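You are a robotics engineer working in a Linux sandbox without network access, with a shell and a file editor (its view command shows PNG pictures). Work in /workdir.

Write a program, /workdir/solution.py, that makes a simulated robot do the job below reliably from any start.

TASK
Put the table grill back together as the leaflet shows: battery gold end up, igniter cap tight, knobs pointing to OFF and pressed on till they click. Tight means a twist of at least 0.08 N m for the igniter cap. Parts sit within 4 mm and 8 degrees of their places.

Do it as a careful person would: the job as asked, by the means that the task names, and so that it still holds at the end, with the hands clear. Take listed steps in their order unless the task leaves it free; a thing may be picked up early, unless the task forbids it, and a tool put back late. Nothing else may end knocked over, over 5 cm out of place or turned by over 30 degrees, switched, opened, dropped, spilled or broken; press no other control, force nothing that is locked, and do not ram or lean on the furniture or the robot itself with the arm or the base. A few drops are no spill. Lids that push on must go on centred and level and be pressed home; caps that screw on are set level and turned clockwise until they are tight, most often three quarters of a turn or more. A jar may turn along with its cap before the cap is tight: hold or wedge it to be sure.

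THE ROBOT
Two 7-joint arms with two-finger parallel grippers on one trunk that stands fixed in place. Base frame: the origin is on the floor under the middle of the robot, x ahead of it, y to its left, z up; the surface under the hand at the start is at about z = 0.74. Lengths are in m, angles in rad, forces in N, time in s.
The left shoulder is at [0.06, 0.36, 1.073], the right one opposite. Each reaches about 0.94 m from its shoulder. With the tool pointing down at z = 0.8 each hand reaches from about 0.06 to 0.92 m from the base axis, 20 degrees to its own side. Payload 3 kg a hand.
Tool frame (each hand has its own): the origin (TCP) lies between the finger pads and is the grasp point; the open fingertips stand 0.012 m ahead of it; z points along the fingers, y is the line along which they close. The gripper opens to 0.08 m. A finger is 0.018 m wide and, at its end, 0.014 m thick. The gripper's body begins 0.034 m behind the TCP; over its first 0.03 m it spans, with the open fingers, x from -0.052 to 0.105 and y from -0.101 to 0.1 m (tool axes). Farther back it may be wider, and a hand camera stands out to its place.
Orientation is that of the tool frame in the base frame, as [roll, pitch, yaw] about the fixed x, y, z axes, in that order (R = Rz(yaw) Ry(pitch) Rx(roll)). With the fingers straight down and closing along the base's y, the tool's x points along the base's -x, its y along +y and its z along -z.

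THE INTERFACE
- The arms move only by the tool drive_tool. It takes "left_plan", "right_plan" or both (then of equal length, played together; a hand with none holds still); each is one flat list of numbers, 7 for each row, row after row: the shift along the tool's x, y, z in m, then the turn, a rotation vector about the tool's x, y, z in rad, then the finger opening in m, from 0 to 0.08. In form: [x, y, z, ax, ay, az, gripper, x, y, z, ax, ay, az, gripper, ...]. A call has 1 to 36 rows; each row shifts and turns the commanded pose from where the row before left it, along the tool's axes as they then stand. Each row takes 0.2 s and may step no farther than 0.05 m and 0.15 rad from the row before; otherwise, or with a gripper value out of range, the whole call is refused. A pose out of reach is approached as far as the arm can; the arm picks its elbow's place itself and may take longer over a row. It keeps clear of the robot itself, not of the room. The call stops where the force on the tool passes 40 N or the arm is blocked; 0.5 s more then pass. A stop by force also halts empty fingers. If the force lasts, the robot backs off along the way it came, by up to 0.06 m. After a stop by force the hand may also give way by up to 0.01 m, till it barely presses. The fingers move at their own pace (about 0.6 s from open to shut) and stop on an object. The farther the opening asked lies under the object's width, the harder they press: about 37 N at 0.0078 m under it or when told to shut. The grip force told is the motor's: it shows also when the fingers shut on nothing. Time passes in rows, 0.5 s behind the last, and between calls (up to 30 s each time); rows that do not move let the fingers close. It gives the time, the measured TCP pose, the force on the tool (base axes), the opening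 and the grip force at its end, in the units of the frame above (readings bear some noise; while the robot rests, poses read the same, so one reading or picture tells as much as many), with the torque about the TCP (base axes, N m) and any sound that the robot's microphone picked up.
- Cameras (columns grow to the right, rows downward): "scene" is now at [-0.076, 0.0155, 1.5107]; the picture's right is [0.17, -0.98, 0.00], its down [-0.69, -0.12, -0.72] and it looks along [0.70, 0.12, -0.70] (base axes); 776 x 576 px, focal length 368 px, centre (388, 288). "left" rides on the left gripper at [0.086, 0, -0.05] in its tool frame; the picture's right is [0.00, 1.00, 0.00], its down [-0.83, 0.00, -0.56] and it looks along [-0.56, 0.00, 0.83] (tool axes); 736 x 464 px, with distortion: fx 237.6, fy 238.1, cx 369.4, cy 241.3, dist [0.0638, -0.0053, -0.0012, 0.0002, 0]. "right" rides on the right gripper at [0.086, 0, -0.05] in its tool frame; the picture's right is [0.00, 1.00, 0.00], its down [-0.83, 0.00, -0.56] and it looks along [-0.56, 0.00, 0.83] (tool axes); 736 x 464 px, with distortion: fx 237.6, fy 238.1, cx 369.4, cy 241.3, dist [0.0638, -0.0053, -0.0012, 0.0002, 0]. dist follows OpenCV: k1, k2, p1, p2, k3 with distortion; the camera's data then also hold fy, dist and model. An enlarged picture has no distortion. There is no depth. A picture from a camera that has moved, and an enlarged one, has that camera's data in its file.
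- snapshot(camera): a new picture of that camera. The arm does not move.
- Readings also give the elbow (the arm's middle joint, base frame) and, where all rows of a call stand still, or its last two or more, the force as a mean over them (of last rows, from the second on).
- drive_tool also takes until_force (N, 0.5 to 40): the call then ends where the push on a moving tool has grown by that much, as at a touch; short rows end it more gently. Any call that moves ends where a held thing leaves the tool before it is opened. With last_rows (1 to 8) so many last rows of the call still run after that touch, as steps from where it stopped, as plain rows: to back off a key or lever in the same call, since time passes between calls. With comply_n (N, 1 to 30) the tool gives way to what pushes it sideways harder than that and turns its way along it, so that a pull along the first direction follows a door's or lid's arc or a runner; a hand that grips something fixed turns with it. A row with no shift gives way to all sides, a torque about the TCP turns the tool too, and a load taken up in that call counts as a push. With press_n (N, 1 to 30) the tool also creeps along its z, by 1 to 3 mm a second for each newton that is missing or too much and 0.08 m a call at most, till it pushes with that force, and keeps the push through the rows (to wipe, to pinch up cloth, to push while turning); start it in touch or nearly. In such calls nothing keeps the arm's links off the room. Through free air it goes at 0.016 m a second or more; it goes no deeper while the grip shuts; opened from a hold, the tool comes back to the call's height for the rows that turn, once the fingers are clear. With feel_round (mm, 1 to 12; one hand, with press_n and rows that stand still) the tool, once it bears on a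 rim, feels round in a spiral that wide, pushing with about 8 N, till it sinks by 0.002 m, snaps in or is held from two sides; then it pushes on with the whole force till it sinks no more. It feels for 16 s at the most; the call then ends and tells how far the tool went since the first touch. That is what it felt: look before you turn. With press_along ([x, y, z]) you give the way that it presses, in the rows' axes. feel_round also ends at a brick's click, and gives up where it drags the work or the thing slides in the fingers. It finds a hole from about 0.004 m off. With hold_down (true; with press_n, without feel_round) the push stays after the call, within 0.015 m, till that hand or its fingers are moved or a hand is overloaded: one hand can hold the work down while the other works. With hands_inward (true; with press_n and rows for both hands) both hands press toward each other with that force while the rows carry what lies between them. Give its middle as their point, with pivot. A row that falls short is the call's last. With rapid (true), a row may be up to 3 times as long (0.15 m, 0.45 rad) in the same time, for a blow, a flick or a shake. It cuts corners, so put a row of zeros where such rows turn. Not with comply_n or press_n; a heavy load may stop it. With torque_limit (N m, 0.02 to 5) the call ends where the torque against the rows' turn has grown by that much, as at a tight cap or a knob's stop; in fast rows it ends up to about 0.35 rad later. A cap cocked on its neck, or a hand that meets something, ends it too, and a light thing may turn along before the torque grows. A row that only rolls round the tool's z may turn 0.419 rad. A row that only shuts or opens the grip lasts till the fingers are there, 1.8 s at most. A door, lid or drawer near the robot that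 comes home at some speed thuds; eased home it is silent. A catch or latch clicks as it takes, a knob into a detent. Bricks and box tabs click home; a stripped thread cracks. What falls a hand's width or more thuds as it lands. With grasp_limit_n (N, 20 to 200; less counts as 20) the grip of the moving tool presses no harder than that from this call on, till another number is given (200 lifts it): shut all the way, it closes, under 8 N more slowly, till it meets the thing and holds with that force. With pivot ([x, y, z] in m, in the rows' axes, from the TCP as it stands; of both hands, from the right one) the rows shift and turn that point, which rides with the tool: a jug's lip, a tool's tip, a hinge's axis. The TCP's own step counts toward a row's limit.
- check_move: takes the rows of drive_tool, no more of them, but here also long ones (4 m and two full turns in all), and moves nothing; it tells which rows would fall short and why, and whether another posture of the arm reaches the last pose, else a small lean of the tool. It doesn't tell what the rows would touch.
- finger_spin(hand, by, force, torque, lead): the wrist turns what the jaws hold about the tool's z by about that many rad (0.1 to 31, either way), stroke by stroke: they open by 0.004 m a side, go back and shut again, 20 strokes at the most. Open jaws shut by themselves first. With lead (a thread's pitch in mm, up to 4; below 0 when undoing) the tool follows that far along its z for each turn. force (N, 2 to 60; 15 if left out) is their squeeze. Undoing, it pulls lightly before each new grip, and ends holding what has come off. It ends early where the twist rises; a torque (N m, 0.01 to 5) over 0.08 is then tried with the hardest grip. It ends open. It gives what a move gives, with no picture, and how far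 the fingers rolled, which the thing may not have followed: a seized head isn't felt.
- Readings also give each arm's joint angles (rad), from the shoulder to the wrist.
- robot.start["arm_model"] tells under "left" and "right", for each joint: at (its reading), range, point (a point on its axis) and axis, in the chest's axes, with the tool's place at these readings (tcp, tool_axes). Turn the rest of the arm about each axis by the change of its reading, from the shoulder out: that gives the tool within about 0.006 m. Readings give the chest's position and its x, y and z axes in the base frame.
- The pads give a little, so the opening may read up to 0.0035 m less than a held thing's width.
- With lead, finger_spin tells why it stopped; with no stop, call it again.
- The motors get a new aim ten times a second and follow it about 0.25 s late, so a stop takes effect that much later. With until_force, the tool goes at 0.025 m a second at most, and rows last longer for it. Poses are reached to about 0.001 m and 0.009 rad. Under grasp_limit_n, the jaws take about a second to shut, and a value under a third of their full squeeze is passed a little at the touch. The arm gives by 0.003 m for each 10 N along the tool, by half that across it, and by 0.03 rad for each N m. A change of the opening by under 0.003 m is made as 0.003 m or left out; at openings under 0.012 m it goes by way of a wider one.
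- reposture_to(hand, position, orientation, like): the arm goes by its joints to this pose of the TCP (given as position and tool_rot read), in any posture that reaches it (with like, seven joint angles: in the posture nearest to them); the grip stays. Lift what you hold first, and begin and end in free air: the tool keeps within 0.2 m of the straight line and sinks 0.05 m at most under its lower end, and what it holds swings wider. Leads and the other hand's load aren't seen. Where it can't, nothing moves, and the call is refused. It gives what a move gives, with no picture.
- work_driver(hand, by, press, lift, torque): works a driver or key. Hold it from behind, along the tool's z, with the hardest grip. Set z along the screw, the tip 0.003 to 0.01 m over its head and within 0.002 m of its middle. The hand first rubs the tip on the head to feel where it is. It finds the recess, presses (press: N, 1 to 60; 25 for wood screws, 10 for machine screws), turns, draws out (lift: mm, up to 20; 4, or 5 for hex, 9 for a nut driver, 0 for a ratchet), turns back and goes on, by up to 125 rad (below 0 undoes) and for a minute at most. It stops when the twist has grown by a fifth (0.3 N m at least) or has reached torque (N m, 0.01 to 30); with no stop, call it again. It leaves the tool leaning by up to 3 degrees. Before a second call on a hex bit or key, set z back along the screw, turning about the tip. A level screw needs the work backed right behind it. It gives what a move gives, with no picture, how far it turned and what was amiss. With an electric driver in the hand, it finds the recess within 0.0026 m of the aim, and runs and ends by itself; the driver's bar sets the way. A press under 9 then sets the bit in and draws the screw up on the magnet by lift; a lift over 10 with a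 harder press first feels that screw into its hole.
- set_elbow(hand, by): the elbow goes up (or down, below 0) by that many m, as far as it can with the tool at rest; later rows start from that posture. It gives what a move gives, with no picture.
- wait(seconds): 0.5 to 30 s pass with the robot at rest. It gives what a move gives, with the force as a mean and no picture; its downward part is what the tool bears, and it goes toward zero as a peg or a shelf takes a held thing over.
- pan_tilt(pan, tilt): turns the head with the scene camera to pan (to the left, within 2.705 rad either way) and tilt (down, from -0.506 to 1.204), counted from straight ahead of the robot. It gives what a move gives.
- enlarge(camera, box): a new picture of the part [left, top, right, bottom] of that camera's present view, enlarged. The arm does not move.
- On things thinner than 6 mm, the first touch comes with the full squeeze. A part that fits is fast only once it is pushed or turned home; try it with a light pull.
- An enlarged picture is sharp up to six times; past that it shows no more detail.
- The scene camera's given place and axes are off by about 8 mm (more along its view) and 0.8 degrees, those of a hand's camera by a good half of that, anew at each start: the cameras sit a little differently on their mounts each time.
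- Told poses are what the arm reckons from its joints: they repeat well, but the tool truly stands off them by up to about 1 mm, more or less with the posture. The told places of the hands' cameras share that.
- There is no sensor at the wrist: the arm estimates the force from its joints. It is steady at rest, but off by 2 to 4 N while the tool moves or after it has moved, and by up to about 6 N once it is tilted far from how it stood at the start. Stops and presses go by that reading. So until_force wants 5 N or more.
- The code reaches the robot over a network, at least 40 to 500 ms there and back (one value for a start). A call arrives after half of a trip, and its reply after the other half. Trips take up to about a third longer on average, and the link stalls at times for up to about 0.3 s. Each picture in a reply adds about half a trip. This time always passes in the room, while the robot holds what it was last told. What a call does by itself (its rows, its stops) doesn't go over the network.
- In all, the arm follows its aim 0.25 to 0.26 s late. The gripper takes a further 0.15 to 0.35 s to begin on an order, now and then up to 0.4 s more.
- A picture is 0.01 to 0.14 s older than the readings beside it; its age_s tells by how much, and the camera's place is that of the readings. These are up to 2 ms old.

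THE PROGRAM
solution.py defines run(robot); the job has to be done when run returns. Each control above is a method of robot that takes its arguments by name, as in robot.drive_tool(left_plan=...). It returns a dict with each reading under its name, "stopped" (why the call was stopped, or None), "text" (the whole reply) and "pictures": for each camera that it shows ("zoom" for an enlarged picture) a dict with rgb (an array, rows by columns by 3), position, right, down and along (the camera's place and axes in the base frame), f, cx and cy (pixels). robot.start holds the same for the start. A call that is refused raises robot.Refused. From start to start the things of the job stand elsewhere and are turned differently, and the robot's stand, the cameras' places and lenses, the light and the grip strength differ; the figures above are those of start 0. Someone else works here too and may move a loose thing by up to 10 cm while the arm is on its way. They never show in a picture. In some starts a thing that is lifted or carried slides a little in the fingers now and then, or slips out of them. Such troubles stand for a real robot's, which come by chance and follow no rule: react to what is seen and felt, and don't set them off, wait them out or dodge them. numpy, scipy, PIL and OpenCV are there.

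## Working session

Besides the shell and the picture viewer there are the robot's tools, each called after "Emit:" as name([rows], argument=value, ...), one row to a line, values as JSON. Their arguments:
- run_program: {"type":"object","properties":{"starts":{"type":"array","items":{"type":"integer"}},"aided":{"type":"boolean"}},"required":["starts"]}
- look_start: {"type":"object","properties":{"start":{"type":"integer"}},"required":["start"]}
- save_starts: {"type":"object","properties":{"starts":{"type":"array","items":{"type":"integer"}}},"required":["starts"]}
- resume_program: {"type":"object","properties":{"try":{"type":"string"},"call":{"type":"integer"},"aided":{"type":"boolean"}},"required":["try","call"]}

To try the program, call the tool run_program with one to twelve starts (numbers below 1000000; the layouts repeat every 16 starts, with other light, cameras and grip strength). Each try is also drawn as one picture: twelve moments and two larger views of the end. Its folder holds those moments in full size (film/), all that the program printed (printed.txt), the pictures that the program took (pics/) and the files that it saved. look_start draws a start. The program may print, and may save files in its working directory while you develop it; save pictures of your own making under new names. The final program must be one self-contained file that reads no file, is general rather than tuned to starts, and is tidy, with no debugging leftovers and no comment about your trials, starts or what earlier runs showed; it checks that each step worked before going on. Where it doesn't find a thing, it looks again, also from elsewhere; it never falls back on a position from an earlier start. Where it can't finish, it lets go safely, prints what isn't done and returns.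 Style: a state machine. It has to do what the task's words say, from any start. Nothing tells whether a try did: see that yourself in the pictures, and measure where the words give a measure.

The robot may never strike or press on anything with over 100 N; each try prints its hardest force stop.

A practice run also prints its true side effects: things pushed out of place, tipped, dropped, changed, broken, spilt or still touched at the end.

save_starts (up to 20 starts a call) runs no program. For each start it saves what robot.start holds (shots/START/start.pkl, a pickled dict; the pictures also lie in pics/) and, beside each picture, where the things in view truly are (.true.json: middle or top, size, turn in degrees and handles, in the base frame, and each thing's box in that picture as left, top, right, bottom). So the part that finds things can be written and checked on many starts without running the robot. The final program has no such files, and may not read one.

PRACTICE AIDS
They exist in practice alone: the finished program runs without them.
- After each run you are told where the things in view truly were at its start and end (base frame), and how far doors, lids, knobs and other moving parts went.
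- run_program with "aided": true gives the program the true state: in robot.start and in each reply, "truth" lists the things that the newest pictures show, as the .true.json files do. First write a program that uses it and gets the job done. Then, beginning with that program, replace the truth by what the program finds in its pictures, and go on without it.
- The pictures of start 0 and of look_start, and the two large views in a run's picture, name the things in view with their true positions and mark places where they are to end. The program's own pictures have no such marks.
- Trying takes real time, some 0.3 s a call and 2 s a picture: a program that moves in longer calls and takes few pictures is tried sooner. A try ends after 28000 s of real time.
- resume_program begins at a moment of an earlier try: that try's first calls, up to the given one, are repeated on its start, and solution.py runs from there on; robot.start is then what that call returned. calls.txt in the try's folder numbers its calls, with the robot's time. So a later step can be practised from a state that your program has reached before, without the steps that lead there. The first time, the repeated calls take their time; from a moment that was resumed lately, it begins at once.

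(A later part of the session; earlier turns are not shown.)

```bash
cd /workdir && cat src/10_geometry.py src/20_shapes.py src/25_kinds.py
```

```text
import functools
import itertools
import math
from dataclasses import dataclass, field

import cv2
import numpy as np
from scipy import ndimage
from scipy.optimize import least_squares
from scipy.spatial.transform import Rotation

MM = 0.001
DEG = math.pi / 180
TABLE_Z = 0.74
TABLE, STEEL, BEIGE, BLUE, BLACK, GOLD, RED, GREEN, WOOD, OTHER, TAKEN = range(11)


# ---------------------------------------------------------------- frames

def frame(place=(0, 0, 0), yaw=0.0, pitch=0.0, roll=0.0):
    """A 4 x 4 pose."""
    pose = np.eye(4)
    pose[:3, :3] = Rotation.from_euler("xyz", [roll, pitch, yaw]).as_matrix()
    pose[:3, 3] = place
    return pose


def nudge(twist):
    """The pose of a shift (three numbers) and a rotation vector (three more)."""
    pose = np.eye(4)
    pose[:3, :3] = Rotation.from_rotvec(twist[3:]).as_matrix()
    pose[:3, 3] = twist[:3]
    return pose


def twist_of(pose):
    return np.r_[pose[:3, 3], Rotation.from_matrix(pose[:3, :3]).as_rotvec()]


def inv(pose):
    return np.linalg.inv(pose)


def apply(pose, points):
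    return np.asarray(points) @ pose[:3, :3].T + pose[:3, 3]


def shifted(pose, x=0.0, y=0.0, z=0.0):
    """The pose moved along the axes of the frame that it is given in."""
    moved = pose.copy()
    moved[:3, 3] += (x, y, z)
    return moved


def yaw_of(pose):
    return math.atan2(pose[1, 0], pose[0, 0])


def tilt_of(pose):
    return math.acos(np.clip(pose[2, 2], -1, 1))


def wrap(angle):
    return (angle + math.pi) % (2 * math.pi) - math.pi


def unit(vectors):
    return vectors / (np.linalg.norm(vectors, axis=-1, keepdims=True) + 1e-12)


def apart(a, b):
    """Distance and angle between two poses."""
    twist = twist_of(inv(a) @ b)
    return np.linalg.norm(twist[:3]), np.linalg.norm(twist[3:])


# ---------------------------------------------------------------- shapes (written in mm)

class Solid:
    """A convex body through a stack of outlines with equally many corners.

    traced says which edges pictures are matched with: "all", "top", "outline" or "none".
    """

    def __init__(self, rings, colour=STEEL, traced="all"):
        rings = np.array(rings, float) * MM
        self.colour, self.traced, (self.levels, self.count) = colour, traced, rings.shape[:2]
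        self.corners = rings.reshape(-1, 3)
        self.middle = self.corners.mean(0)
        self.radius = np.linalg.norm(self.corners - self.middle, axis=1).max()
        low, high = rings[:-1], rings[1:]
        sides = np.cross(np.roll(low, -1, 1) - high, np.roll(high, -1, 1) - low).reshape(-1, 3)
        ends = [np.cross(ring, np.roll(ring, -1, 0)).sum(0) for ring in rings[[0, -1]]]
        normals, anchors = unit(np.vstack([sides, ends])), np.vstack([*low, rings[0, 0], rings[-1, 0]])
        self.normals = normals * np.sign(((anchors - self.middle) * normals).sum(1))[:, None]
        self.offsets = (self.normals * anchors).sum(1)

    def edges(self):
        """Each traced edge as its two corners and its two faces."""
        n, top = self.count, self.levels - 1
        levels = {"none": [], "top": [top]}.get(self.traced, range(self.levels))
        for level, i in itertools.product(levels, range(n)):
            here = level * n + i
            yield here, level * n + (i + 1) % n, here - n if level else -2, here if level < top else -1
            if level < top:
                yield here, here + n, here, level * n + (i - 1) % n

    def surface(self, spacing):
        """Points all over the body, and the normals there."""
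        rings, n = self.corners.reshape(self.levels, self.count, 3), self.count
        patches = [(rings[level, [i, (i + 1) % n]], rings[level + 1, [i, (i + 1) % n]], level * n + i)
                   for level in range(self.levels - 1) for i in range(n)]
        patches += [(rings[level, [i, i + 1]], rings[level, [n - 1 - i, n - 2 - i]], face)
                    for level, face in ((0, -2), (-1, -1)) for i in range((n - 1) // 2)]
        points, normals = [], []
        for near, far, face in patches:
            rails = np.linspace(near, far, 1 + math.ceil(np.linalg.norm(far - near, axis=1).max() / spacing))
            width = np.linalg.norm(rails[:, 1] - rails[:, 0], axis=1).max()
            points.append(np.linspace(rails[:, 0], rails[:, 1], 1 + math.ceil(width / spacing)).reshape(-1, 3))
            normals.append(np.tile(self.normals[face], (len(points[-1]), 1)))
        points, normals = np.vstack(points), np.vstack(normals)
        kept = np.unique(np.rint(np.c_[points / (0.6 * spacing), normals]), axis=0, return_index=True)[1]
        return points[kept], normals[kept]

    def contains(self, points):
        return (points @ self.normals.T < self.offsets).all(1)

    def hides(self, points, eye):
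        """Which of the points lie behind this body, seen from the eye."""
        rays, hidden = eye - points, np.zeros(len(points), bool)
        near = np.linalg.norm(np.cross(unit(rays), self.middle - points), axis=1) < self.radius
        rate = rays[near] @ self.normals.T + 1e-15
        cross = (self.offsets - 0.08 * MM - points[near] @ self.normals.T) / rate
        enter = np.where(rate < 0, cross, 0).max(1, initial=0)
        hidden[near] = enter < np.where(rate > 0, cross, 1).min(1, initial=1)
        return hidden


def oblong(length, width, z, x=0.0, y=0.0, corner=0.0):
    """A level outline, with round corners if a radius is given."""
    points = []
    for quarter, (sx, sy) in enumerate([(1, 1), (-1, 1), (-1, -1), (1, -1)]):
        for angle in np.linspace(quarter, quarter + 1, 6 if corner else 1) * math.pi / 2:
            points.append([x + sx * (length / 2 - corner) + corner * math.cos(angle),
                           y + sy * (width / 2 - corner) + corner * math.sin(angle), z])
    return np.array(points)


def circle(radius, z, x=0.0, y=0.0, count=32):
    angles = np.arange(count) * 2 * math.pi / count
    return np.c_[x + radius * np.cos(angles), y + radius * np.sin(angles), np.full(count, z)]


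def box(x0, x1, y0, y1, z0, z1, colour=STEEL, traced="all"):
    return Solid([oblong(abs(x1 - x0), abs(y1 - y0), z, (x0 + x1) / 2, (y0 + y1) / 2) for z in (z0, z1)],
                 colour, traced)


def post(profile, colour=STEEL, traced="all", x=0.0, y=0.0, count=32):
    """An upright round body from pairs of radius and height."""
    return Solid([circle(radius, z, x, y, count) for radius, z in profile], colour, traced)


def rod(profile, y, z, colour=STEEL, count=24):
    """A round body along x from pairs of radius and x."""
    return Solid([circle(radius, x, y, z, count)[:, [2, 0, 1]] for radius, x in profile], colour, "outline")


class Shape:
    """A thing made of solids, with sample points along its edges."""

    def __init__(self, solids, spacing=1.5):
        self.solids = solids
        self.corners = np.vstack([solid.corners for solid in solids])
        rows, first = [], 0
        for number, solid in enumerate(solids):
            for a, b, face, other in solid.edges():
                n, m = solid.normals[face], solid.normals[other]
                sharp = n @ m < 0.9 and solid.traced != "outline"
                count = max(1, round(np.linalg.norm(solid.corners[a] - solid.corners[b]) / MM / spacing))
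                rows += [[first + a, first + b, (k + 0.5) / count, sharp, number, *n, *m] for k in range(count)]
            first += len(solid.corners)
        self.rows = np.array(rows).reshape(-1, 11)
        points, n, m = self.samples()[0], self.rows[:, 5:8], self.rows[:, 8:]
        free = np.ones(len(points), bool)
        for number, solid in enumerate(solids):
            for side in (n + m, n - m, m - n):
                free &= ~solid.contains(points + 0.15 * MM * unit(side)) | (self.rows[:, 4] == number)
        self.rows = self.rows[free]
        self.points, self.along = self.samples()
        self.low, self.high = self.corners.min(0), self.corners.max(0)
        self.middle = (self.low + self.high) / 2

    def samples(self):
        a, b = (self.corners[self.rows[:, k].astype(int)] for k in (0, 1))
        return a + (b - a) * self.rows[:, 2:3], unit(b - a)

    @functools.cache
    def surface(self, spacing):
        """Points all over the thing, with their normals and colours."""
        parts = [solid.surface(spacing) for solid in self.solids]
        colours = [np.full(len(points), solid.colour) for solid, (points, _) in zip(self.solids, parts)]
        return *map(np.vstack, zip(*parts)), np.concatenate(colours)

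    def hides(self, points, eye):
        hidden = np.zeros(len(points), bool)
        for solid in self.solids:
            hidden[~hidden] = solid.hides(points[~hidden], eye)
        return hidden

    def seen_from(self, eye):
        """The numbers of the samples that show as edges from there."""
        rays = unit(eye - self.points)
        a, b = (rays * self.rows[:, 5:8]).sum(1), (rays * self.rows[:, 8:]).sum(1)
        shown = (a * b < 0) | ((self.rows[:, 3] > 0) & (np.minimum(a, b) > 0.12))
        index = np.flatnonzero(shown & (np.abs((rays * self.along).sum(1)) < 0.96))
        return index[~self.hides(self.points[index], eye)]



# ---------------------------------------------------------------- the grill, its parts and the hand

PANEL_X, STEM_Y, BAY_X, BAY_Y = -85.8, 76.0, 38.0, 56.6


def chamfered(x0, x1, y0, y1, z0, z1, dx=0.0, dy=0.0, traced="all"):
    """A wall whose top is cut back by dx at the side x1 and by dy at the side y1."""
    cut_x, cut_y = x1 - math.copysign(dx, x1 - x0), y1 - math.copysign(dy, y1 - y0)
    return Solid([oblong(abs(x - x0), abs(y - y0), z, (x0 + x) / 2, (y0 + y) / 2)
                  for x, y, z in ((x1, y1, z0), (x1, y1, z1 - 3), (cut_x, cut_y, z1))], STEEL, traced)


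def grill_shape():
    """The origin lies on the table under the middle; x points to the back, where OFF is."""
    solids = [box(-121.5, -46, -115.2, 115.2, 10, 59.6, traced="top"),
              box(-46, 122, -115.9, 115.9, 10, 28, traced="none"),
              box(-11, 87, -21.3, 21.3, 28, 31.9, traced="top"),
              post([(11, 59.8), (11, 71.8)], BLACK, x=PANEL_X),
              post([(9.1, 71.8), (9.1, 72)], BLACK, "top", x=PANEL_X)]
    for side in (1, -1):
        y = side * STEM_Y
        solids += [chamfered(-46, 122, side * 115.9, side * 111.9, 28, 97, dy=1.7, traced="top"),
                   post([(8, 59.6), (8, 61)], BLACK, "top", PANEL_X, y),
                   post([(3.1, 61), (3.1, 69.6), (2.05, 71.6)], GOLD, "outline", PANEL_X, y, 16),
                   Solid([[[-68.5, y, z], [-63, y - 2.6, z], [-63, y + 2.6, z]] for z in (59.6, 59.9)], RED, "top")]
    for outer, wall, edge, notch in ((-46, -42, -31.9, 10.75), (122, 118, 107.9, 5.85)):
        solids += [chamfered(outer, wall, -115.9, 115.9, 28, 97, dx=1.7, traced="top"),
                   box(wall, edge, -17.9, 17.9, 82.1, 87.5), box(wall, edge, -1.4, 1.4, 87.5, 96, traced="none")]
        for side in (1, -1):
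            solids += [box(wall, edge, side * 93.9, side * 111.9, 82.1, 87.5)]
            solids += [chamfered(wall, edge, side * y0, side * y1, 28, top, dy=2) for y0, y1, top in (
                (26.7, 30.6, 62.5), (86.6, 82.6, 62.5), (30.6, BAY_Y - notch, 54.6), (82.6, BAY_Y + notch, 54.6))]
    return Shape(solids, 2.0)


def tray_shape():
    solids = [box(-78.4, 78.4, -24.9, 24.9, 0, 3, BLUE, "outline")]
    solids += [box(-78.4, 78.4, side * 21.5, side * 24.9, 3, 11.5, BLUE) for side in (1, -1)]
    return Shape(solids + [box(k * 38.45 - 1.5, k * 38.45 + 1.5, -21.5, 21.5, 3, 11.5, BLUE) for k in range(-2, 3)])


def briquette_shape():
    body = Solid([oblong(30, 38, 0, corner=1), oblong(33.1, 40.9, 2, corner=1), oblong(33.1, 40.9, 15.8, corner=1),
                  oblong(17, 22, 22.6, corner=1)], BEIGE, "outline")
    return Shape([body] + [post([(1.93, 22.6), (1.93, 22.8)], BLACK, "top", x, y, 12)
                           for x in (4.03, -4.03) for y in (6.05, -6.05)], 1.0)


def grate_shape():
    """The handle is on the side -y."""
    solids = [box(-35.4, 35.4, -51.2, -46, 19.6, 33.6)]
    for end in (1, -1):
        solids += [box(end * 71.2, end * 78.1, -53.7, 53.7, 0, 6.7),
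                   box(end * 30.4, end * 35.4, -51.2, -46, 6, 19.6, traced="none")]
    return Shape(solids + [rod([(1.8, -72), (1.8, 72)], (k - 3.5) * 13.83, 5.3, count=12) for k in range(8)])


GRILL_SHAPE, TRAY_SHAPE, BRIQUETTE_SHAPE, GRATE_SHAPE = grill_shape(), tray_shape(), briquette_shape(), grate_shape()
LEAFLET_SHAPE = Shape([Solid([oblong(1, 420, 3), oblong(1, 420, 257, 159)], STEEL, "outline")], 4.0)
CUP_SHAPE = Shape([Solid([oblong(89.7, 35.8, z, corner=4.4) for z in (0, 21.6)], traced="top")])
BURNER_SHAPE = Shape([box(-78.2, -56.4, -9.4, 9.4, 0, 20.2, GOLD), box(65.8, 78.2, -5, 5, 0, 14.5),
                      rod([(8.95, -56.4), (8.95, 61.3), (6.5, 65.8)], 0, 11.3)])
BATTERY_SHAPE = Shape([post([(7, 0), (7, 34.2)], GREEN, "outline"), post([(7, 34.5), (7, 49.2)], GOLD),
                       post([(2.6, 49.2), (2.6, 50.7)], count=16)], 1.0)
HOLDER_SHAPE = Shape([box(-22.4, 22.4, -22.4, 22.4, 0, 19.7, WOOD)])
CAP_SHAPE = Shape([post([(15.45, 0), (15.45, 25.8), (14, 28.9)], BLACK), post([(9, 29.1), (8.55, 32)], RED)], 1.0)
KNOB_SHAPE = Shape([post([(17, 0), (17, 11.6)], BLACK), box(1.9, 15.3, -2.15, 2.15, 27.2, 27.4, traced="top"),
                    Solid([oblong(31.4, 11, 11.6, corner=1), oblong(31.4, 11, 26.2, corner=1),
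                           oblong(29.4, 9, 27.2, corner=0.3)], BLACK, "outline")], 1.0)


@functools.cache
def hand_shape(opening):
    """The palm and the fingers at an opening (mm), in the tool's axes. Only the black pads are traced."""
    solids = [Solid([oblong(37, 200, -34), oblong(43, 203, -40), oblong(64, 204, -100)], traced="none")]
    for side in (1, -1):
        for colour, rings in ((BLACK, [(17.4, 0, 9.4, 9.9), (17.4, 0, 9.4, -5.3)]),
                              (STEEL, [(16.4, 9.9, 14, 9.9), (16.4, 9.9, 15.5, -5)]),
                              (STEEL, [(17.4, 8.2, 15.5, -5), (21, 17, 26, -23)]),
                              (STEEL, [(21, 17, 26, -23), (21, 17, 26, -34)])):
            solids.append(Solid([oblong(width, outer - inner, z, 0, side * (opening + inner + outer) / 2)
                                 for width, inner, outer, z in rings], colour, "all" if colour == BLACK else "none"))
    return Shape(solids, 1.0)


@functools.cache
def hand_hull(opening):
    """Points, with normals, on the room that the hand needs at an opening (mm), margins included."""
    camera = [(95, -43), (113, -69), (87, -88), (68, -60)]
    parts = [Solid([oblong(19, 15, 13.4, 0, side * (opening + 14) / 2), oblong(22, 22, -23, 0, side * (opening + 31) / 2),
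                    oblong(22, 22, -34, 0, side * (opening + 31) / 2)]).surface(3 * MM) for side in (1, -1)]
    parts += [solid.surface(6 * MM) for solid in (
        Solid([oblong(38, 203, -32.3), oblong(46, 206, -40), oblong(68, 208, -100)]), box(-55, -26, -21, 21, -82, -43),
        box(25, 80, -12, 12, -90, -64), Solid([[[x, y, z] for x, z in camera] for y in (-16, 16)]))]
    parts.append(post([(50, -100), (95, -118), (95, -165)], count=16).surface(15 * MM))
    return tuple(map(np.vstack, zip(*parts)))


# ---------------------------------------------------------------- how the parts are held and where they go

FINGERS_DOWN = np.diag([-1.0, 1.0, -1.0])
TIP = 12.4 * MM


def tool_pose(place, heading=0.0, roll=0.0, lean=0.0):
    """Fingers down and closing along y; then leant about that line (tips forward), rolled and turned."""
    pose = frame(place)
    pose[:3, :3] = Rotation.from_euler("ZXY", [heading, roll, -lean]).as_matrix() @ FINGERS_DOWN
    return pose


@dataclass(eq=False)
class Grip:
    pose: np.ndarray  # of the tool, in the part's axes
    width: float
    opening: float
    cost: float


@dataclass(eq=False)
class Kind:
    name: str
    shape: Shape
    colour: int  # by which it is spotted
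    turns: int = 1  # it is the same again after this share of a full turn
    grips: list = field(default_factory=list)
    entry: float = 0.0  # this far over its seat it first meets its guides
    drop: float = 0.0  # it may be let go this far over its seat
    rests: list = field(default_factory=lambda: [np.eye(4)])

    def likes(self, pose):
        """The poses that are as good as this one."""
        return [pose @ frame(yaw=2 * math.pi * k / self.turns) for k in range(self.turns)]


@dataclass(eq=False)
class Thing:
    kind: Kind
    pose: np.ndarray


def grips(width, floor, yaws=(0,), offsets=(0,), leans=range(-35, 36, 5), y=0.0, balance=0.0, cost=0.0):
    """Grips across a width (mm) with the fingers' lowest corner at the height floor, offset along the part's x."""
    made = []
    for yaw, offset, lean, gap in itertools.product(yaws, offsets, leans, (6, 3.5)):
        sine = math.sin(lean * DEG)
        tips = frame([offset * MM, y * MM, 0], yaw * DEG) @ tool_pose(
            [8 * sine * MM, 0, (floor + 9 * abs(sine)) * MM], lean=lean * DEG)
        made.append(Grip(tips @ frame([0, 0, -TIP]), width * MM, max(width + 2 * gap, 13) * MM,
                         cost + (lean / 30) ** 2 + ((offset - balance) / 45) ** 2 + 0.4 * (gap < 6)))
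    return made


def rolled(upright, height, angle):
    """The same grips, also rolled both ways round a tube that lies along x at that height (mm)."""
    axis = frame([0, 0, height * MM])
    return [Grip(axis @ frame(roll=roll) @ inv(axis) @ grip.pose, grip.width, grip.opening, grip.cost + abs(roll))
            for grip in upright for roll in (0, angle * DEG, -angle * DEG)]


GRILL = Kind("grill", GRILL_SHAPE, STEEL)
LEAFLET = Kind("leaflet", LEAFLET_SHAPE, STEEL)
HOLDER = Kind("battery holder", HOLDER_SHAPE, WOOD, 4)
CUP = Kind("grease cup", CUP_SHAPE, STEEL, 2, grips(35.8, 8, offsets=range(-30, 31, 10)), 4 * MM, 12 * MM)
BURNER = Kind("burner", BURNER_SHAPE, GOLD, 1,
              rolled(grips(17.9, 6.5, (0, 180), range(-42, 29, 14), balance=-10), 11.3, 8), 23 * MM, 19 * MM)
TRAY = Kind("tray", TRAY_SHAPE, BLUE, 2, grips(49.8, 2, offsets=range(-60, 61, 15)), 8 * MM, 6 * MM)
BRIQUETTE = Kind("briquette", BRIQUETTE_SHAPE, BEIGE, 2, grips(40.9, 7) + grips(33.1, 7, (90,)), 9 * MM, 4.5 * MM)
GRATE = Kind("grate", GRATE_SHAPE, STEEL, 1, grips(5.2, 15, (0, 180), range(-24, 25, 12), y=-48.6), 10 * MM, 2 * MM)
BATTERY = Kind("battery", BATTERY_SHAPE, GOLD, 24, grips(14, 33), 33 * MM, 25 * MM, [frame([0, 0, 4 * MM])])
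CAP = Kind("igniter cap", CAP_SHAPE, BLACK, 24, grips(30.9, 13), 11 * MM)
KNOB = Kind("knob", KNOB_SHAPE, BLACK, 1, grips(11, 13, (0, 180)), 10 * MM)


@dataclass(eq=False)
class Seat:
    kind: Kind
    pose: np.ndarray  # in the axes of the grill, or of the part on the seat that it lies in
    within: "Seat" = None
    thing: Thing = None


def leaflet_seats():
    """Every part's place, in the order of the leaflet's steps."""
    def seat(kind, x, y, z, yaw=0.0, within=None):
        return Seat(kind, frame(np.array([x, y, z]) * MM, yaw), within)

    trays = [seat(TRAY, BAY_X, y, 54.6) for y in (BAY_Y, -BAY_Y)]
    return [seat(CUP, BAY_X, 0, 28), seat(BURNER, BAY_X, BAY_Y, 32), seat(BURNER, BAY_X, -BAY_Y, 32), *trays,
            *[seat(BRIQUETTE, (k - 1.5) * 38.45, 0, 3, within=tray) for tray in trays for k in range(4)],
            seat(GRATE, BAY_X, BAY_Y, 87.5, math.pi), seat(GRATE, BAY_X, -BAY_Y, 87.5),
            seat(BATTERY, PANEL_X, 0, 24), seat(CAP, PANEL_X, 0, 61),
            seat(KNOB, PANEL_X, STEM_Y, 61.5), seat(KNOB, PANEL_X, -STEM_Y, 61.5)]
```

```bash
cd /workdir && cat src/30_vision.py src/35_finder.py src/40_planner.py
```

```text
# ---------------------------------------------------------------- pictures

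class View:
    """An enlarged picture (they have no distortion) and the pose of its camera."""

    def __init__(self, picture, mount=np.eye(4)):
        self.rgb = np.asarray(picture["rgb"])
        self.f, self.centre = picture["f"], np.array([picture["cx"], picture["cy"]]) - 0.5
        self.size = np.array(self.rgb.shape[1::-1])
        self.told = camera_pose(picture)
        self.pose = self.told @ mount
        self.tone = cv2.GaussianBlur(np.log(self.rgb.astype(np.float32) + 25), (0, 0), 1.0)

    def edge_gaps(self):
        """For each of eight directions, how far each pixel lies from an edge that faces that way."""
        dx, dy = (cv2.Sobel(self.tone, cv2.CV_32F, *order, scale=500) for order in ((1, 0), (0, 1)))
        strongest = (dx ** 2 + dy ** 2).argmax(2)[..., None]
        dx, dy = (np.take_along_axis(slope, strongest, 2)[..., 0] for slope in (dx, dy))
        edges = cv2.Canny(dx.astype(np.int16), dy.astype(np.int16), 50, 90, L2gradient=True) > 0
        sector = np.arctan2(dy, dx) * 8 / math.pi
        return np.array([cv2.distanceTransform(np.uint8(~edges | (np.abs((sector - k + 4) % 8 - 4) > 1.1)),
                                               cv2.DIST_L2, 3) for k in range(8)])

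    def project(self, points):
        local = apply(inv(self.pose), points)
        return self.centre + self.f * local[..., :2] / np.maximum(local[..., 2:], 1e-3)

    def inside(self, pixels, border=0):
        return ((pixels > border) & (pixels < self.size - 1 - border)).all(-1)

    def ground(self, pixels, z):
        """Where the rays through these pixels meet the height z."""
        pixels = np.atleast_2d(pixels)
        rays = np.c_[(pixels - self.centre) / self.f, np.ones(len(pixels))] @ self.pose[:3, :3].T
        return self.pose[:3, 3] + rays * ((z - self.pose[2, 3]) / np.minimum(rays[:, 2:], -1e-3))

    def scale(self, point):
        """Pixels per metre at a point."""
        return self.f / max(apply(inv(self.pose), point)[2], 0.02)


def camera_pose(picture):
    pose = np.eye(4)
    pose[:3, :3] = Rotation.from_matrix(np.array([picture[k] for k in ("right", "down", "along")]).T).as_matrix()
    pose[:3, 3] = picture["position"]
    return pose


class Trace:
    """The visible edge samples of a shape in a view, to be matched with the picture's edges."""

    def __init__(self, view, shape, pose, blockers=(), most=900):
        self.view, eye = view, view.pose[:3, 3]
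        index = shape.seen_from(apply(inv(pose), eye))
        index = index[view.inside(view.project(apply(pose, shape.points[index])), 4)]
        for other, place in blockers:
            points = apply(inv(place) @ pose, shape.points[index])
            index = index[~other.hides(points, apply(inv(place), eye))]
        self.index = index[np.linspace(0, len(index) - 1, min(most, len(index))).astype(int)]
        self.points, self.along = shape.points[self.index], shape.along[self.index]
        self.scale = view.scale(apply(pose, self.points.mean(0) if len(index) else shape.middle))

    def scan(self, pose, reach):
        """Contrast peaks across each edge, up to reach pixels to both sides."""
        self.pixels = self.view.project(apply(pose, self.points))
        tangent = unit(self.view.project(apply(pose, self.points + MM * self.along)) - self.pixels)
        self.normal = tangent[:, ::-1] * [1, -1]
        self.steps = np.arange(-math.ceil(reach) - 2, math.ceil(reach) + 3)
        profile = 0
        for slide in (-3, -1, 1, 3):
            spots = (self.pixels + slide * tangent)[:, None] + self.steps[:, None] * self.normal[:, None]
            profile = profile + cv2.remap(self.view.tone, spots.astype(np.float32), None, cv2.INTER_LINEAR,
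                                          borderMode=cv2.BORDER_REPLICATE) / 4
        slope = np.linalg.norm(np.gradient(profile, axis=1), axis=2)
        before, after = np.roll(slope, 1, 1), np.roll(slope, -1, 1)
        peak = (slope > before) & (slope >= after)
        peak[:, [0, -1]] = False
        self.fine = self.steps + np.where(peak, 0.5 * (after - before) / (2 * slope - before - after + 1e-9), 0)
        self.peaks = np.where(peak, slope ** 2 / (slope ** 2 + 0.035 ** 2), 0)

    def match(self, pose, reach):
        """Ties each sample to the likeliest edge of the picture within reach (m)."""
        reach = max(reach * self.scale, 2.0)
        self.scan(pose, reach)
        best = (self.peaks * np.exp(-2 * (self.fine / reach) ** 2)).argmax(1)
        rows = np.arange(len(best))
        self.weight = self.peaks[rows, best]
        self.found = self.pixels + self.fine[rows, best][:, None] * self.normal

    def misses(self, pose):
        """How far (m) each sample lies from the edge that it is tied to."""
        return ((self.view.project(apply(pose, self.points)) - self.found) * self.normal).sum(1) / self.scale

    def support(self, pose):
        """The share of the samples that lie on a clear edge."""
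        limit = max(0.4 * MM, 1.2 / self.scale)
        self.match(pose, 2 * limit)
        return float(np.mean((np.abs(self.misses(pose)) < limit) & (self.weight > 0.2)))


def search(trace, pose, pivot, spans):
    """The best pose within some shifts and turns (spans, along the axes of the pivot frame), coarse to fine."""
    def moved(twist):
        return pivot @ nudge(twist) @ inv(pivot) @ pose

    view, free = trace.view, np.flatnonzero(spans)
    trace.scan(pose, 0)
    rates = np.array([view.project(apply(moved(1e-4 * axis), trace.points)) - trace.pixels
                      for axis in np.eye(6)[free]]) * spans[free, None, None] / 1e-4
    sweeps = np.sqrt(np.mean((rates * trace.normal).sum(2) ** 2, axis=1))
    step = finest = max(0.3 * MM * trace.scale, 0.8)
    while np.prod(2 * np.ceil(sweeps / step) + 1) > 12000:
        step *= 1.15
    counts = np.ceil(sweeps / step).astype(int)
    grid, cell = np.array(list(itertools.product(*[np.linspace(-1, 1, 2 * n + 1) for n in counts]))), 1 / counts
    sector = np.rint(np.arctan2(*trace.normal.T[::-1]) * 8 / math.pi).astype(int) % 8
    while True:
        u, v = (np.clip(trace.pixels[:, k] + grid @ rates[..., k] + 0.5, 0, view.size[k] - 1).astype(int)
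                for k in (0, 1))
        gaps = view.edge_gaps[sector, v, u] / (0.6 * step + 0.6 * finest)
        scores = np.exp(-0.5 * gaps ** 2).mean(1) - 0.01 * (grid ** 2).sum(1)
        grid = grid[np.argsort(-scores)[:40]]
        if step <= finest:
            return moved((grid[0] * spans[free]) @ np.eye(6)[free])
        step, cell = step / 2, cell / 2
        around = np.array(list(itertools.product((-1, 0, 1), repeat=len(free)))) * cell
        grid = np.unique((grid[:, None] + around).reshape(-1, len(free)).round(6), axis=0)


def fit(view, shape, pose, spans, slack=np.zeros(6), blockers=(), pivot=None):
    """Fits a shape to a picture. Returns the pose and the share of its edges that were found.

    spans are the shifts and turns that are searched; slack is the play left in the other directions.
    """
    spans, guess = np.array(spans, float), pose
    pivot = frame(apply(pose, shape.middle)) if pivot is None else pivot
    for part in (1, 0.2) if spans[3:].max() > 0.1 else (1,):
        trace = Trace(view, shape, pose, blockers, 300)
        if len(trace.index) < 25:
            return pose, 0.0
        pose = search(trace, pose, pose @ inv(guess) @ pivot, part * spans)
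    play = np.maximum(spans, slack)
    free = play > 0

    def moved(values):
        twist = np.zeros(6)
        twist[free] = values * play[free]
        return pivot @ nudge(twist) @ inv(pivot) @ guess

    values = twist_of(inv(pivot) @ pose @ inv(guess) @ pivot)[free] / play[free]
    for reach in (1.4 * MM, 0.9 * MM, 0.6 * MM):
        trace = Trace(view, shape, pose, blockers)
        if len(trace.index) < 25:
            return pose, 0.0
        trace.match(pose, reach)
        blur = max(reach / 4, 0.6 / trace.scale)
        for _ in range(4):
            misses = trace.misses(pose)
            rates = np.array([trace.misses(moved(values + 0.01 * axis)) - misses for axis in np.eye(len(values))]) / 0.01
            weights = trace.weight / (1 + (misses / blur) ** 2) / (4 * blur) ** 2
            values = values - np.linalg.solve((rates * weights) @ rates.T + np.eye(len(values)),
                                              (rates * weights) @ misses + values)
            pose = moved(values)
    return pose, trace.support(pose)



# ---------------------------------------------------------------- spotting things by their colours

# Logarithms of red / green, green / blue and green, less those of the table: the mean and the spread.
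HUES = np.array([[[0.00, 0.00, -0.05], [0.08, 0.05, 0.45]],  # TABLE
                 [[-0.42, -0.13, 0.45], [0.08, 0.05, 0.42]],  # STEEL
                 [[-0.36, -0.01, 0.60], [0.07, 0.04, 0.35]],  # BEIGE
                 [[-0.60, -0.35, -0.45], [0.12, 0.07, 0.35]],  # BLUE
                 [[-0.33, -0.14, -0.85], [0.16, 0.06, 0.30]],  # BLACK
                 [[-0.05, 0.78, -0.10], [0.22, 0.20, 0.50]],  # GOLD
                 [[0.57, -0.07, -0.40], [0.18, 0.08, 0.35]],  # RED
                 [[-0.85, 0.22, -0.30], [0.20, 0.10, 0.35]],  # GREEN
                 [[-0.17, 0.22, 0.00], [0.08, 0.06, 0.35]]], np.float32)  # WOOD


def hues_of(rgb):
    tone = np.log(rgb.astype(np.float32) + 12)
    return np.dstack([tone[..., 0] - tone[..., 1], tone[..., 1] - tone[..., 2], tone[..., 1]])


class Chart:
    """A reduced copy of a view, with the odds of each colour at each pixel."""

    def __init__(self, view, zoom=0.5):
        self.view, self.zoom = view, zoom
        hues = hues_of(cv2.resize(view.rgb, None, fx=zoom, fy=zoom, interpolation=cv2.INTER_AREA))
        wood = (np.abs(hues[..., 0] - 0.48) < 0.2) & (np.abs(hues[..., 1] - 0.14) < 0.17)
        hues -= np.median(hues[wood], axis=0) if wood.mean() > 0.03 else (0.45, 0.15, 4.6)
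        odds = np.array([(1 + (((hues - mean) / spread) ** 2).sum(2) / 6) ** -5 for mean, spread in HUES])
        self.odds = odds / (odds.sum(0) + 2e-5)
        self.open = np.ones(hues.shape[:2], np.float32)

    def project(self, points):
        return (self.view.project(points) + 0.5) * self.zoom - 0.5

    def ground(self, pixels, z):
        return self.view.ground((np.asarray(pixels) + 0.5) / self.zoom - 0.5, z)

    def paint(self, canvas, shape, pose, corner=(0, 0)):
        eye = apply(inv(pose), self.view.pose[:3, 3])
        for solid in sorted(shape.solids, key=lambda solid: -np.linalg.norm(solid.middle - eye) - solid.radius):
            pixels = np.clip(self.project(apply(pose, solid.corners)) - corner, -9999, 9999)
            cv2.fillConvexPoly(canvas, cv2.convexHull(np.int32(8 * pixels)), solid.colour, shift=3)
        return canvas

    def cover(self, shape, pose, rim=2):
        """Marks the pixels of a known thing as explained."""
        drawn = self.paint(np.zeros(self.open.shape, np.uint8), shape, pose)
        self.open[cv2.dilate(drawn, None, iterations=rim) > 0] = 0

    def confine(self, outline):
        """Marks all pixels beyond the table as explained."""
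        rows, columns = np.indices(self.open.shape)
        places = self.ground(np.c_[columns.ravel(), rows.ravel()], TABLE_Z)[:, :2]
        for a, b in zip(outline, np.roll(outline, -1, 0)):
            across = (b - a)[::-1] * [1, -1]
            self.open *= ((places - a) @ across * ((outline.mean(0) - a) @ across) > 0).reshape(self.open.shape)

    def match(self, shape, pose, reach):
        """Shifts a pose by up to reach (m) to where the colours agree best. Returns it with its score."""
        middle = apply(pose, shape.middle)
        scale = self.view.scale(middle) * self.zoom
        rim, reach = max(2, round(4 * MM * scale)), round(reach * scale)
        pixels = self.project(apply(pose, shape.corners))
        low, high = np.floor(pixels.min(0)).astype(int) - rim, np.ceil(pixels.max(0)).astype(int) + rim
        if (high - low > 2 * self.view.size * self.zoom).any():
            return pose, 0.0
        drawn = self.paint(np.zeros((high - low)[::-1], np.uint8), shape, pose, low)
        halo = (cv2.dilate(drawn, None, iterations=rim) > 0) & (drawn == 0)

        def under(layer, mask):
            window = cv2.warpAffine(layer * self.open, np.c_[np.eye(2), reach - low], tuple(high - low + 2 * reach))
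            return cv2.matchTemplate(window, mask.astype(np.float32), cv2.TM_CCORR)

        def mean(layer, mask):
            return under(layer, mask) / (0.9 * under(1, mask) + 0.1 * mask.sum() + 1e-3)

        colours, areas = np.unique(drawn[drawn > 0], return_counts=True)
        scores = sum(share * mean(0.6 * self.odds[colour] + 0.4 * (1 - self.odds[TABLE]), drawn == colour)
                     for colour, share in zip(colours, np.sqrt(areas) / np.sqrt(areas).sum()))
        scores -= 0.7 * mean(0.6 * self.odds[colours[areas.argmax()]] + 0.4 * (1 - self.odds[TABLE]), halo)
        _, score, _, shift = cv2.minMaxLoc(scores)
        return shifted(pose, *self.ground(self.project(middle) + shift - reach, middle[2])[0] - middle), score

    def table_outline(self):
        """The table's top, as a polygon in the base frame."""
        mask = cv2.morphologyEx(np.uint8(self.odds[TABLE] > 0.7), cv2.MORPH_OPEN, np.ones((5, 5)))
        contour = max(cv2.findContours(mask, cv2.RETR_EXTERNAL, cv2.CHAIN_APPROX_SIMPLE)[0], key=cv2.contourArea)
        corners = cv2.approxPolyDP(cv2.convexHull(contour), 1.5, True)[:, 0]
        top, underside = (np.float32(self.ground(corners, z)[:, :2]) for z in (TABLE_Z, TABLE_Z - 0.03))
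        return cv2.intersectConvexConvex(top, underside)[1].reshape(-1, 2)


def within(outline, place):
    """How far a place lies inside a polygon."""
    return cv2.pointPolygonTest(outline, (float(place[0]), float(place[1])), True)


def identify(chart, kind, pixel, blockers, rests, spans):
    """The best pose of a kind whose spotting colour shows at a pixel: its worth, the pose, and its two scores."""
    points, _, colours = kind.shape.surface(6 * MM)
    mark = points[colours == kind.colour]
    reach = 0.3 * np.ptp(mark, axis=0).max() + 5 * MM
    pitch = min(0.35, 14 * MM / np.ptp(points, axis=0).max()) if kind.shape.high[2] < 0.08 else 0.2
    trials = []
    for rest in rests:
        sweep = 2 * math.pi / (kind.turns if abs(rest[2, 2]) > 0.99 else 1)
        for yaw in np.linspace(0, sweep, math.ceil(sweep / pitch), endpoint=False):
            pose = frame([0, 0, TABLE_Z], yaw) @ rest
            anchor = apply(pose, mark.mean(0))
            trials.append(chart.match(kind.shape, shifted(pose, *chart.ground(pixel, anchor[2])[0] - anchor), reach))
    trials.sort(key=lambda trial: -trial[1])
    if trials[0][1] < 0.3:
        return 0.0, None, 0.0, 0.0

    def refined(pose, wide):
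        turn = 0 if kind.turns > 4 and abs(pose[2, 2]) > 0.99 else pitch
        pose, support = fit(chart.view, kind.shape, pose, [*wide * np.array(spans), 0, 0, turn], blockers=blockers)
        score = chart.match(kind.shape, pose, 0)[1]
        return score + support, pose, score, support

    results = [refined(pose, 1) for pose, score in trials[:4] if score > trials[0][1] - 0.12]
    best = max(results, key=lambda result: result[0])[1]
    results += [refined(best @ frame(yaw=yaw), 2) for yaw in ((0, math.pi) if kind.turns == 1 else (0,))]
    return max(results, key=lambda result: result[0])


def spot(chart, wanted, known, outline, spans=(0.006, 0.006, 0), tipped=False):
    """Finds things of the wanted kinds (a list with repeats) among the unexplained pixels of a chart."""
    found, wanted = [], list(wanted)
    chart.confine(outline)
    for thing in known:
        chart.cover(thing.kind.shape, thing.pose)
    scale = chart.view.scale(chart.view.ground(chart.view.size / 2, TABLE_Z)[0]) * chart.zoom
    for colour in (BLUE, GOLD, WOOD, BEIGE, BLACK, STEEL):
        untried = np.ones_like(chart.open)
        for _ in range(len(wanted) + 6):
            kinds = [kind for kind in dict.fromkeys(wanted) if kind.colour == colour]
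            if not kinds:
                break
            size = min(min((kind.shape.high - kind.shape.low)[:2]) for kind in kinds) * scale
            density = cv2.GaussianBlur(chart.odds[colour] * chart.open, (0, 0), 0.3 * size) * untried
            _, peak, _, pixel = cv2.minMaxLoc(density)
            if peak < 0.2:
                break
            blockers = [(thing.kind.shape, thing.pose) for thing in known + found]
            results = {kind: identify(chart, kind, pixel, blockers, kind.rests if tipped else kind.rests[:1], spans)
                       for kind in kinds}
            kind = max(kinds, key=lambda kind: results[kind][0])
            worth, pose, score, support = results[kind]
            LOG.append((kind.name, round(peak, 2), round(score, 2), round(support, 2), pose is not None and pose[:2, 3].round(3).tolist()))  #DEV
            if worth < 1.2 or support < 0.6:
                cv2.circle(untried, pixel, round(0.6 * size), 0, -1)
                continue
            chart.cover(kind.shape, pose)
            if chart.view.inside(chart.view.project(apply(pose, kind.shape.points))).mean() > 0.9:
                found.append(Thing(kind, pose))
                found[-1].log = LOG.pop()  #DEV
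                wanted.remove(kind)
    return found
LOG=[]  #DEV


# ---------------------------------------------------------------- reach and room

SIDES = {"left": 1, "right": -1}
FULL_REACH = 0.712  # from the shoulder to the wrist, just short of a straight arm
MARGINS = (2, 4, 7, 12, 25)  # mm of room to the side
CRAMPED = np.array([2.0, 0.8, 0.3, 0.1, 0.0])  # what it costs to have no more than that


def shoulder(hand):
    return np.array([0.06, 0.36 * SIDES[hand], 1.073])


def wrist(hand, tools):
    along = tools[:, :3, 2]
    line = tools[:, :3, 3] - 0.207 * along - shoulder(hand)
    return shoulder(hand) + line - 0.088 * unit(line - along * (line * along).sum(1, keepdims=True))


def stretch(hand, tools):
    return np.linalg.norm(wrist(hand, tools) - shoulder(hand), axis=1)


def headings(hand, tools):
    """Which way the arm points, and how far the hand is turned against it, within the last joint's range."""
    line = tools[:, :3, 3] - shoulder(hand)
    bearing = np.arctan2(line[:, 1], line[:, 0]) - SIDES[hand] * math.pi / 4
    return bearing, wrap(np.arctan2(-tools[:, 0, 1], tools[:, 1, 1]) - bearing)


def reach_cost(hand, tools):
    """How awkward each pose, and the way straight up from it, is for the arm; infinite where it cannot get."""
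    length = np.maximum(stretch(hand, tools), stretch(hand, frame([0, 0, 0.07]) @ tools))
    turn = np.abs(headings(hand, tools)[1])
    inline = (unit(wrist(hand, tools) - shoulder(hand)) * tools[:, :3, 2]).sum(1)
    cost = (np.maximum(length - 0.67, 0) / 0.04) ** 2 + 0.05 * turn + 3 * np.maximum(turn - 2.4, 0)
    cost += 8 * np.maximum(inline - 0.55, 0)
    return np.where((length < FULL_REACH) & (turn < 2.74) & (inline < 0.8), cost, np.inf)


class Relief:
    """How high things stand at each millimetre of the table, widened by each of the MARGINS."""

    CORNER, SIZE = np.array([0.3, -0.8]), np.array([1000, 1800])

    def __init__(self, things):
        heights = np.full(self.SIZE.prod(), TABLE_Z, np.float32)
        for thing in things:
            points, normals, _ = thing.kind.shape.surface(2 * MM)
            points = apply(thing.pose, points[normals @ thing.pose[2, :3] > 0.02])
            np.maximum.at(heights, self.cells(points), np.float32(points[:, 2]))
        layers = [heights.reshape(self.SIZE)]
        for more in np.diff((0,) + MARGINS):
            layers.append(cv2.dilate(layers[-1], np.uint8(np.hypot(*np.ogrid[-more:more + 1, -more:more + 1])
                                                          < more + 0.3)))
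        self.heights = cv2.merge(layers[1:]).reshape(-1, len(MARGINS))

    def cells(self, points):
        x, y = (np.clip((points[..., k] - self.CORNER[k]) / MM, 0, self.SIZE[k] - 1).astype(int) for k in (0, 1))
        return x * self.SIZE[1] + y

    def overlap(self, points):
        """How far each set of points would have to rise to be clear, for each margin."""
        return (self.heights[self.cells(points)] - np.float32(points[..., 2:])).max(-2)

    def rise(self, hull, poses):
        """The same for a body at poses that differ only by shifts and by turns about the vertical."""
        points = hull[0][hull[1] @ poses[0, 2, :3] < -0.02]
        return self.overlap(points @ poses[:, :3, :3].transpose(0, 2, 1) + poses[:, None, :3, 3])

    def hand_rise(self, hand, tools, opening):
        under = np.vstack([circle(radius, -75, count=24) for radius in (20, 45, 70, 95, 120)]) * MM
        return np.maximum(self.rise(hand_hull(round(opening / MM)), tools),
                          self.overlap(wrist(hand, tools)[:, None] + under)[:, 3:4])


def route(hand, start, end, opening, relief, load=None):
    """Poses that lead up, across and down, clear of everything. load is a held shape and its pose in the tool."""
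    def numbers(pose):
        _, roll, lean = Rotation.from_matrix(pose[:3, :3] @ FINGERS_DOWN).as_euler("ZXY")
        return np.r_[pose[:3, 3], sum(headings(hand, pose[None]))[0], roll, -lean]

    a, b = numbers(start), numbers(end)
    count = 2 + int(max(np.linalg.norm((b - a)[:3]) / 0.04, np.abs(b - a)[3:].sum() / 0.14))
    for _ in range(3):
        tools = np.array([tool_pose(row[:3], *row[3:]) for row in np.linspace(a, b, count)])
        inward = unit((shoulder(hand) - wrist(hand, tools)) * [1, 1, 0])
        tools[:, :3, 3] += inward * np.maximum(stretch(hand, tools) - FULL_REACH, 0)[:, None]
        cruise = TABLE_Z + 0.085
        for tool in tools[:, None]:
            rise = relief.hand_rise(hand, tool, opening)[0, -1]
            if load:
                rise = max(rise, relief.rise(load[0].surface(6 * MM), tool @ load[1])[0, -1])
            cruise = max(cruise, tool[0, 2, 3] + rise + 0.018)
        if cruise < min(a[2], b[2]) + 2 * MM:
            break
        a[2], b[2] = max(a[2], cruise), max(b[2], cruise)
    return [tools[0], *tools, tools[-1], end]


# ---------------------------------------------------------------- choosing hands and grips

@dataclass
class Stand:
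    """A way for a hand to hold a part that lies at a pose, raised as far as the hand needs."""
    cost: float
    pose: np.ndarray
    rise: float


@dataclass
class Move:
    thing: Thing
    hand: str
    grip: Grip
    pick: Stand
    place: Stand
    seat: Seat = None  # none where the part is only laid down elsewhere, to be taken anew

    @property
    def cost(self):
        return self.grip.cost + self.pick.cost + self.place.cost


def release_opening(grip):
    return max(grip.width + 7 * MM, 13 * MM)


def rate(relief, hand, grip, poses, opening, drop=0.0):
    """The cost of holding a part at each of the poses, and how far over it the hand has to stop."""
    tools = poses @ grip.pose
    cost, rise = reach_cost(hand, tools), np.zeros(len(poses))
    near = np.flatnonzero(np.isfinite(cost))
    if len(near):
        rises = np.maximum(relief.hand_rise(hand, tools[near], opening), 0)
        costs = np.where(rises <= drop, CRAMPED + rises / (12 * MM), np.inf)
        cost[near] += costs.min(1)
        rise[near] = rises[np.arange(len(near)), costs.argmin(1)]
    return cost, rise


def stands(relief, kind, pose, placing=False):
    """The best Stand for each hand and grip that can take a part from a pose, or put it there."""
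    poses, found = np.array(kind.likes(pose)), {}
    for hand, grip in itertools.product(SIDES, kind.grips):
        if pose[2, :3] @ grip.pose[:3, 2] < (-0.999 if placing and kind is CAP else -0.6):
            cost, rise = rate(relief, hand, grip, poses, *((release_opening(grip), kind.drop) if placing
                                                           else (grip.opening,)))
            best = cost.argmin()
            if np.isfinite(cost[best]):
                found[hand, grip] = Stand(cost[best], poses[best], rise[best])
    return found


def direct_move(thing, seat, picks, places):
    return min((Move(thing, *key, picks[key], places[key], seat) for key in picks if key in places),
               key=lambda move: move.cost, default=None)


def shortlist(options):
    """The cheapest few of each family of grips."""
    families = {}
    for hand, grip in sorted(options, key=lambda key: key[1].cost + options[key].cost):
        family = hand, *np.rint(grip.pose[:3, 1]), round(2 * grip.pose[2, 0])
        families.setdefault(family, (hand, grip))
    return list(families.values())[:6]


def free_poses(relief, outline, kind, yaws):
    """Upright poses on the table with room all round."""
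    low, high = np.maximum(outline.min(0), Relief.CORNER), np.minimum(outline.max(0), [0.95, 1.0])
    places = [place for place in itertools.product(*map(np.arange, low, high, (0.015, 0.02)))
              if within(outline, place) > 0.02 + 0.5 * kind.shape.high[:2].max()]
    poses = np.tile([frame([0, 0, TABLE_Z], yaw) for yaw in yaws], (len(places), 1, 1))
    poses[:, :2, 3] = np.repeat(places, len(yaws), axis=0)
    low, high = kind.shape.low / MM, kind.shape.high / MM
    sole = box(low[0], high[0], low[1], high[1], 1, 2).surface(25 * MM)
    return poses[relief.rise(sole, poses)[:, 3] < 0]


def relay_move(relief, outline, thing, picks, places):
    """A move to a spot on the table from which the part can be taken as its seat needs. Returns it and its cost."""
    if not picks or not places:
        return None, np.inf
    kind, both = thing.kind, (picks, places)
    yaws = np.arange(24) * math.pi / 12
    poses = free_poses(relief, outline, kind, yaws[:24 // min(kind.turns, 2)])
    flips = [frame(yaw=yaw) for yaw in (0, math.pi)[:kind.turns]]
    keys = [list(itertools.product(shortlist(options), flips)) for options in both]

    def costs(how):
        return [np.array([options[hand, grip].cost + grip.cost + how(hand, grip, poses @ flip)
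                          for (hand, grip), flip in some]) for options, some in zip(both, keys)]

    rough = sum(cost.min(0) for cost in costs(lambda hand, grip, poses: reach_cost(hand, poses @ grip.pose)))
    rough += np.linalg.norm(poses[:, :3, 3] - thing.pose[:3, 3], axis=1)
    order = np.argsort(rough)[:np.isfinite(rough).sum()]
    candidates, best = poses, (None, np.inf)
    for batch in np.array_split(order, len(order) // 200 + 1):
        if not len(batch) or rough[batch[0]] > best[1] - 0.5:
            break
        poses = candidates[batch]
        down, up = costs(lambda hand, grip, poses: rate(relief, hand, grip, poses, grip.opening)[0])
        total = down.min(0) + up.min(0) + np.linalg.norm(poses[:, :3, 3] - thing.pose[:3, 3], axis=1)
        spot_number = total.argmin()
        if total[spot_number] < best[1]:
            key, flip = keys[0][down[:, spot_number].argmin()]
            best = Move(thing, *key, picks[key], Stand(0.0, poses[spot_number] @ flip, 0.0)), total[spot_number]
    return best
```

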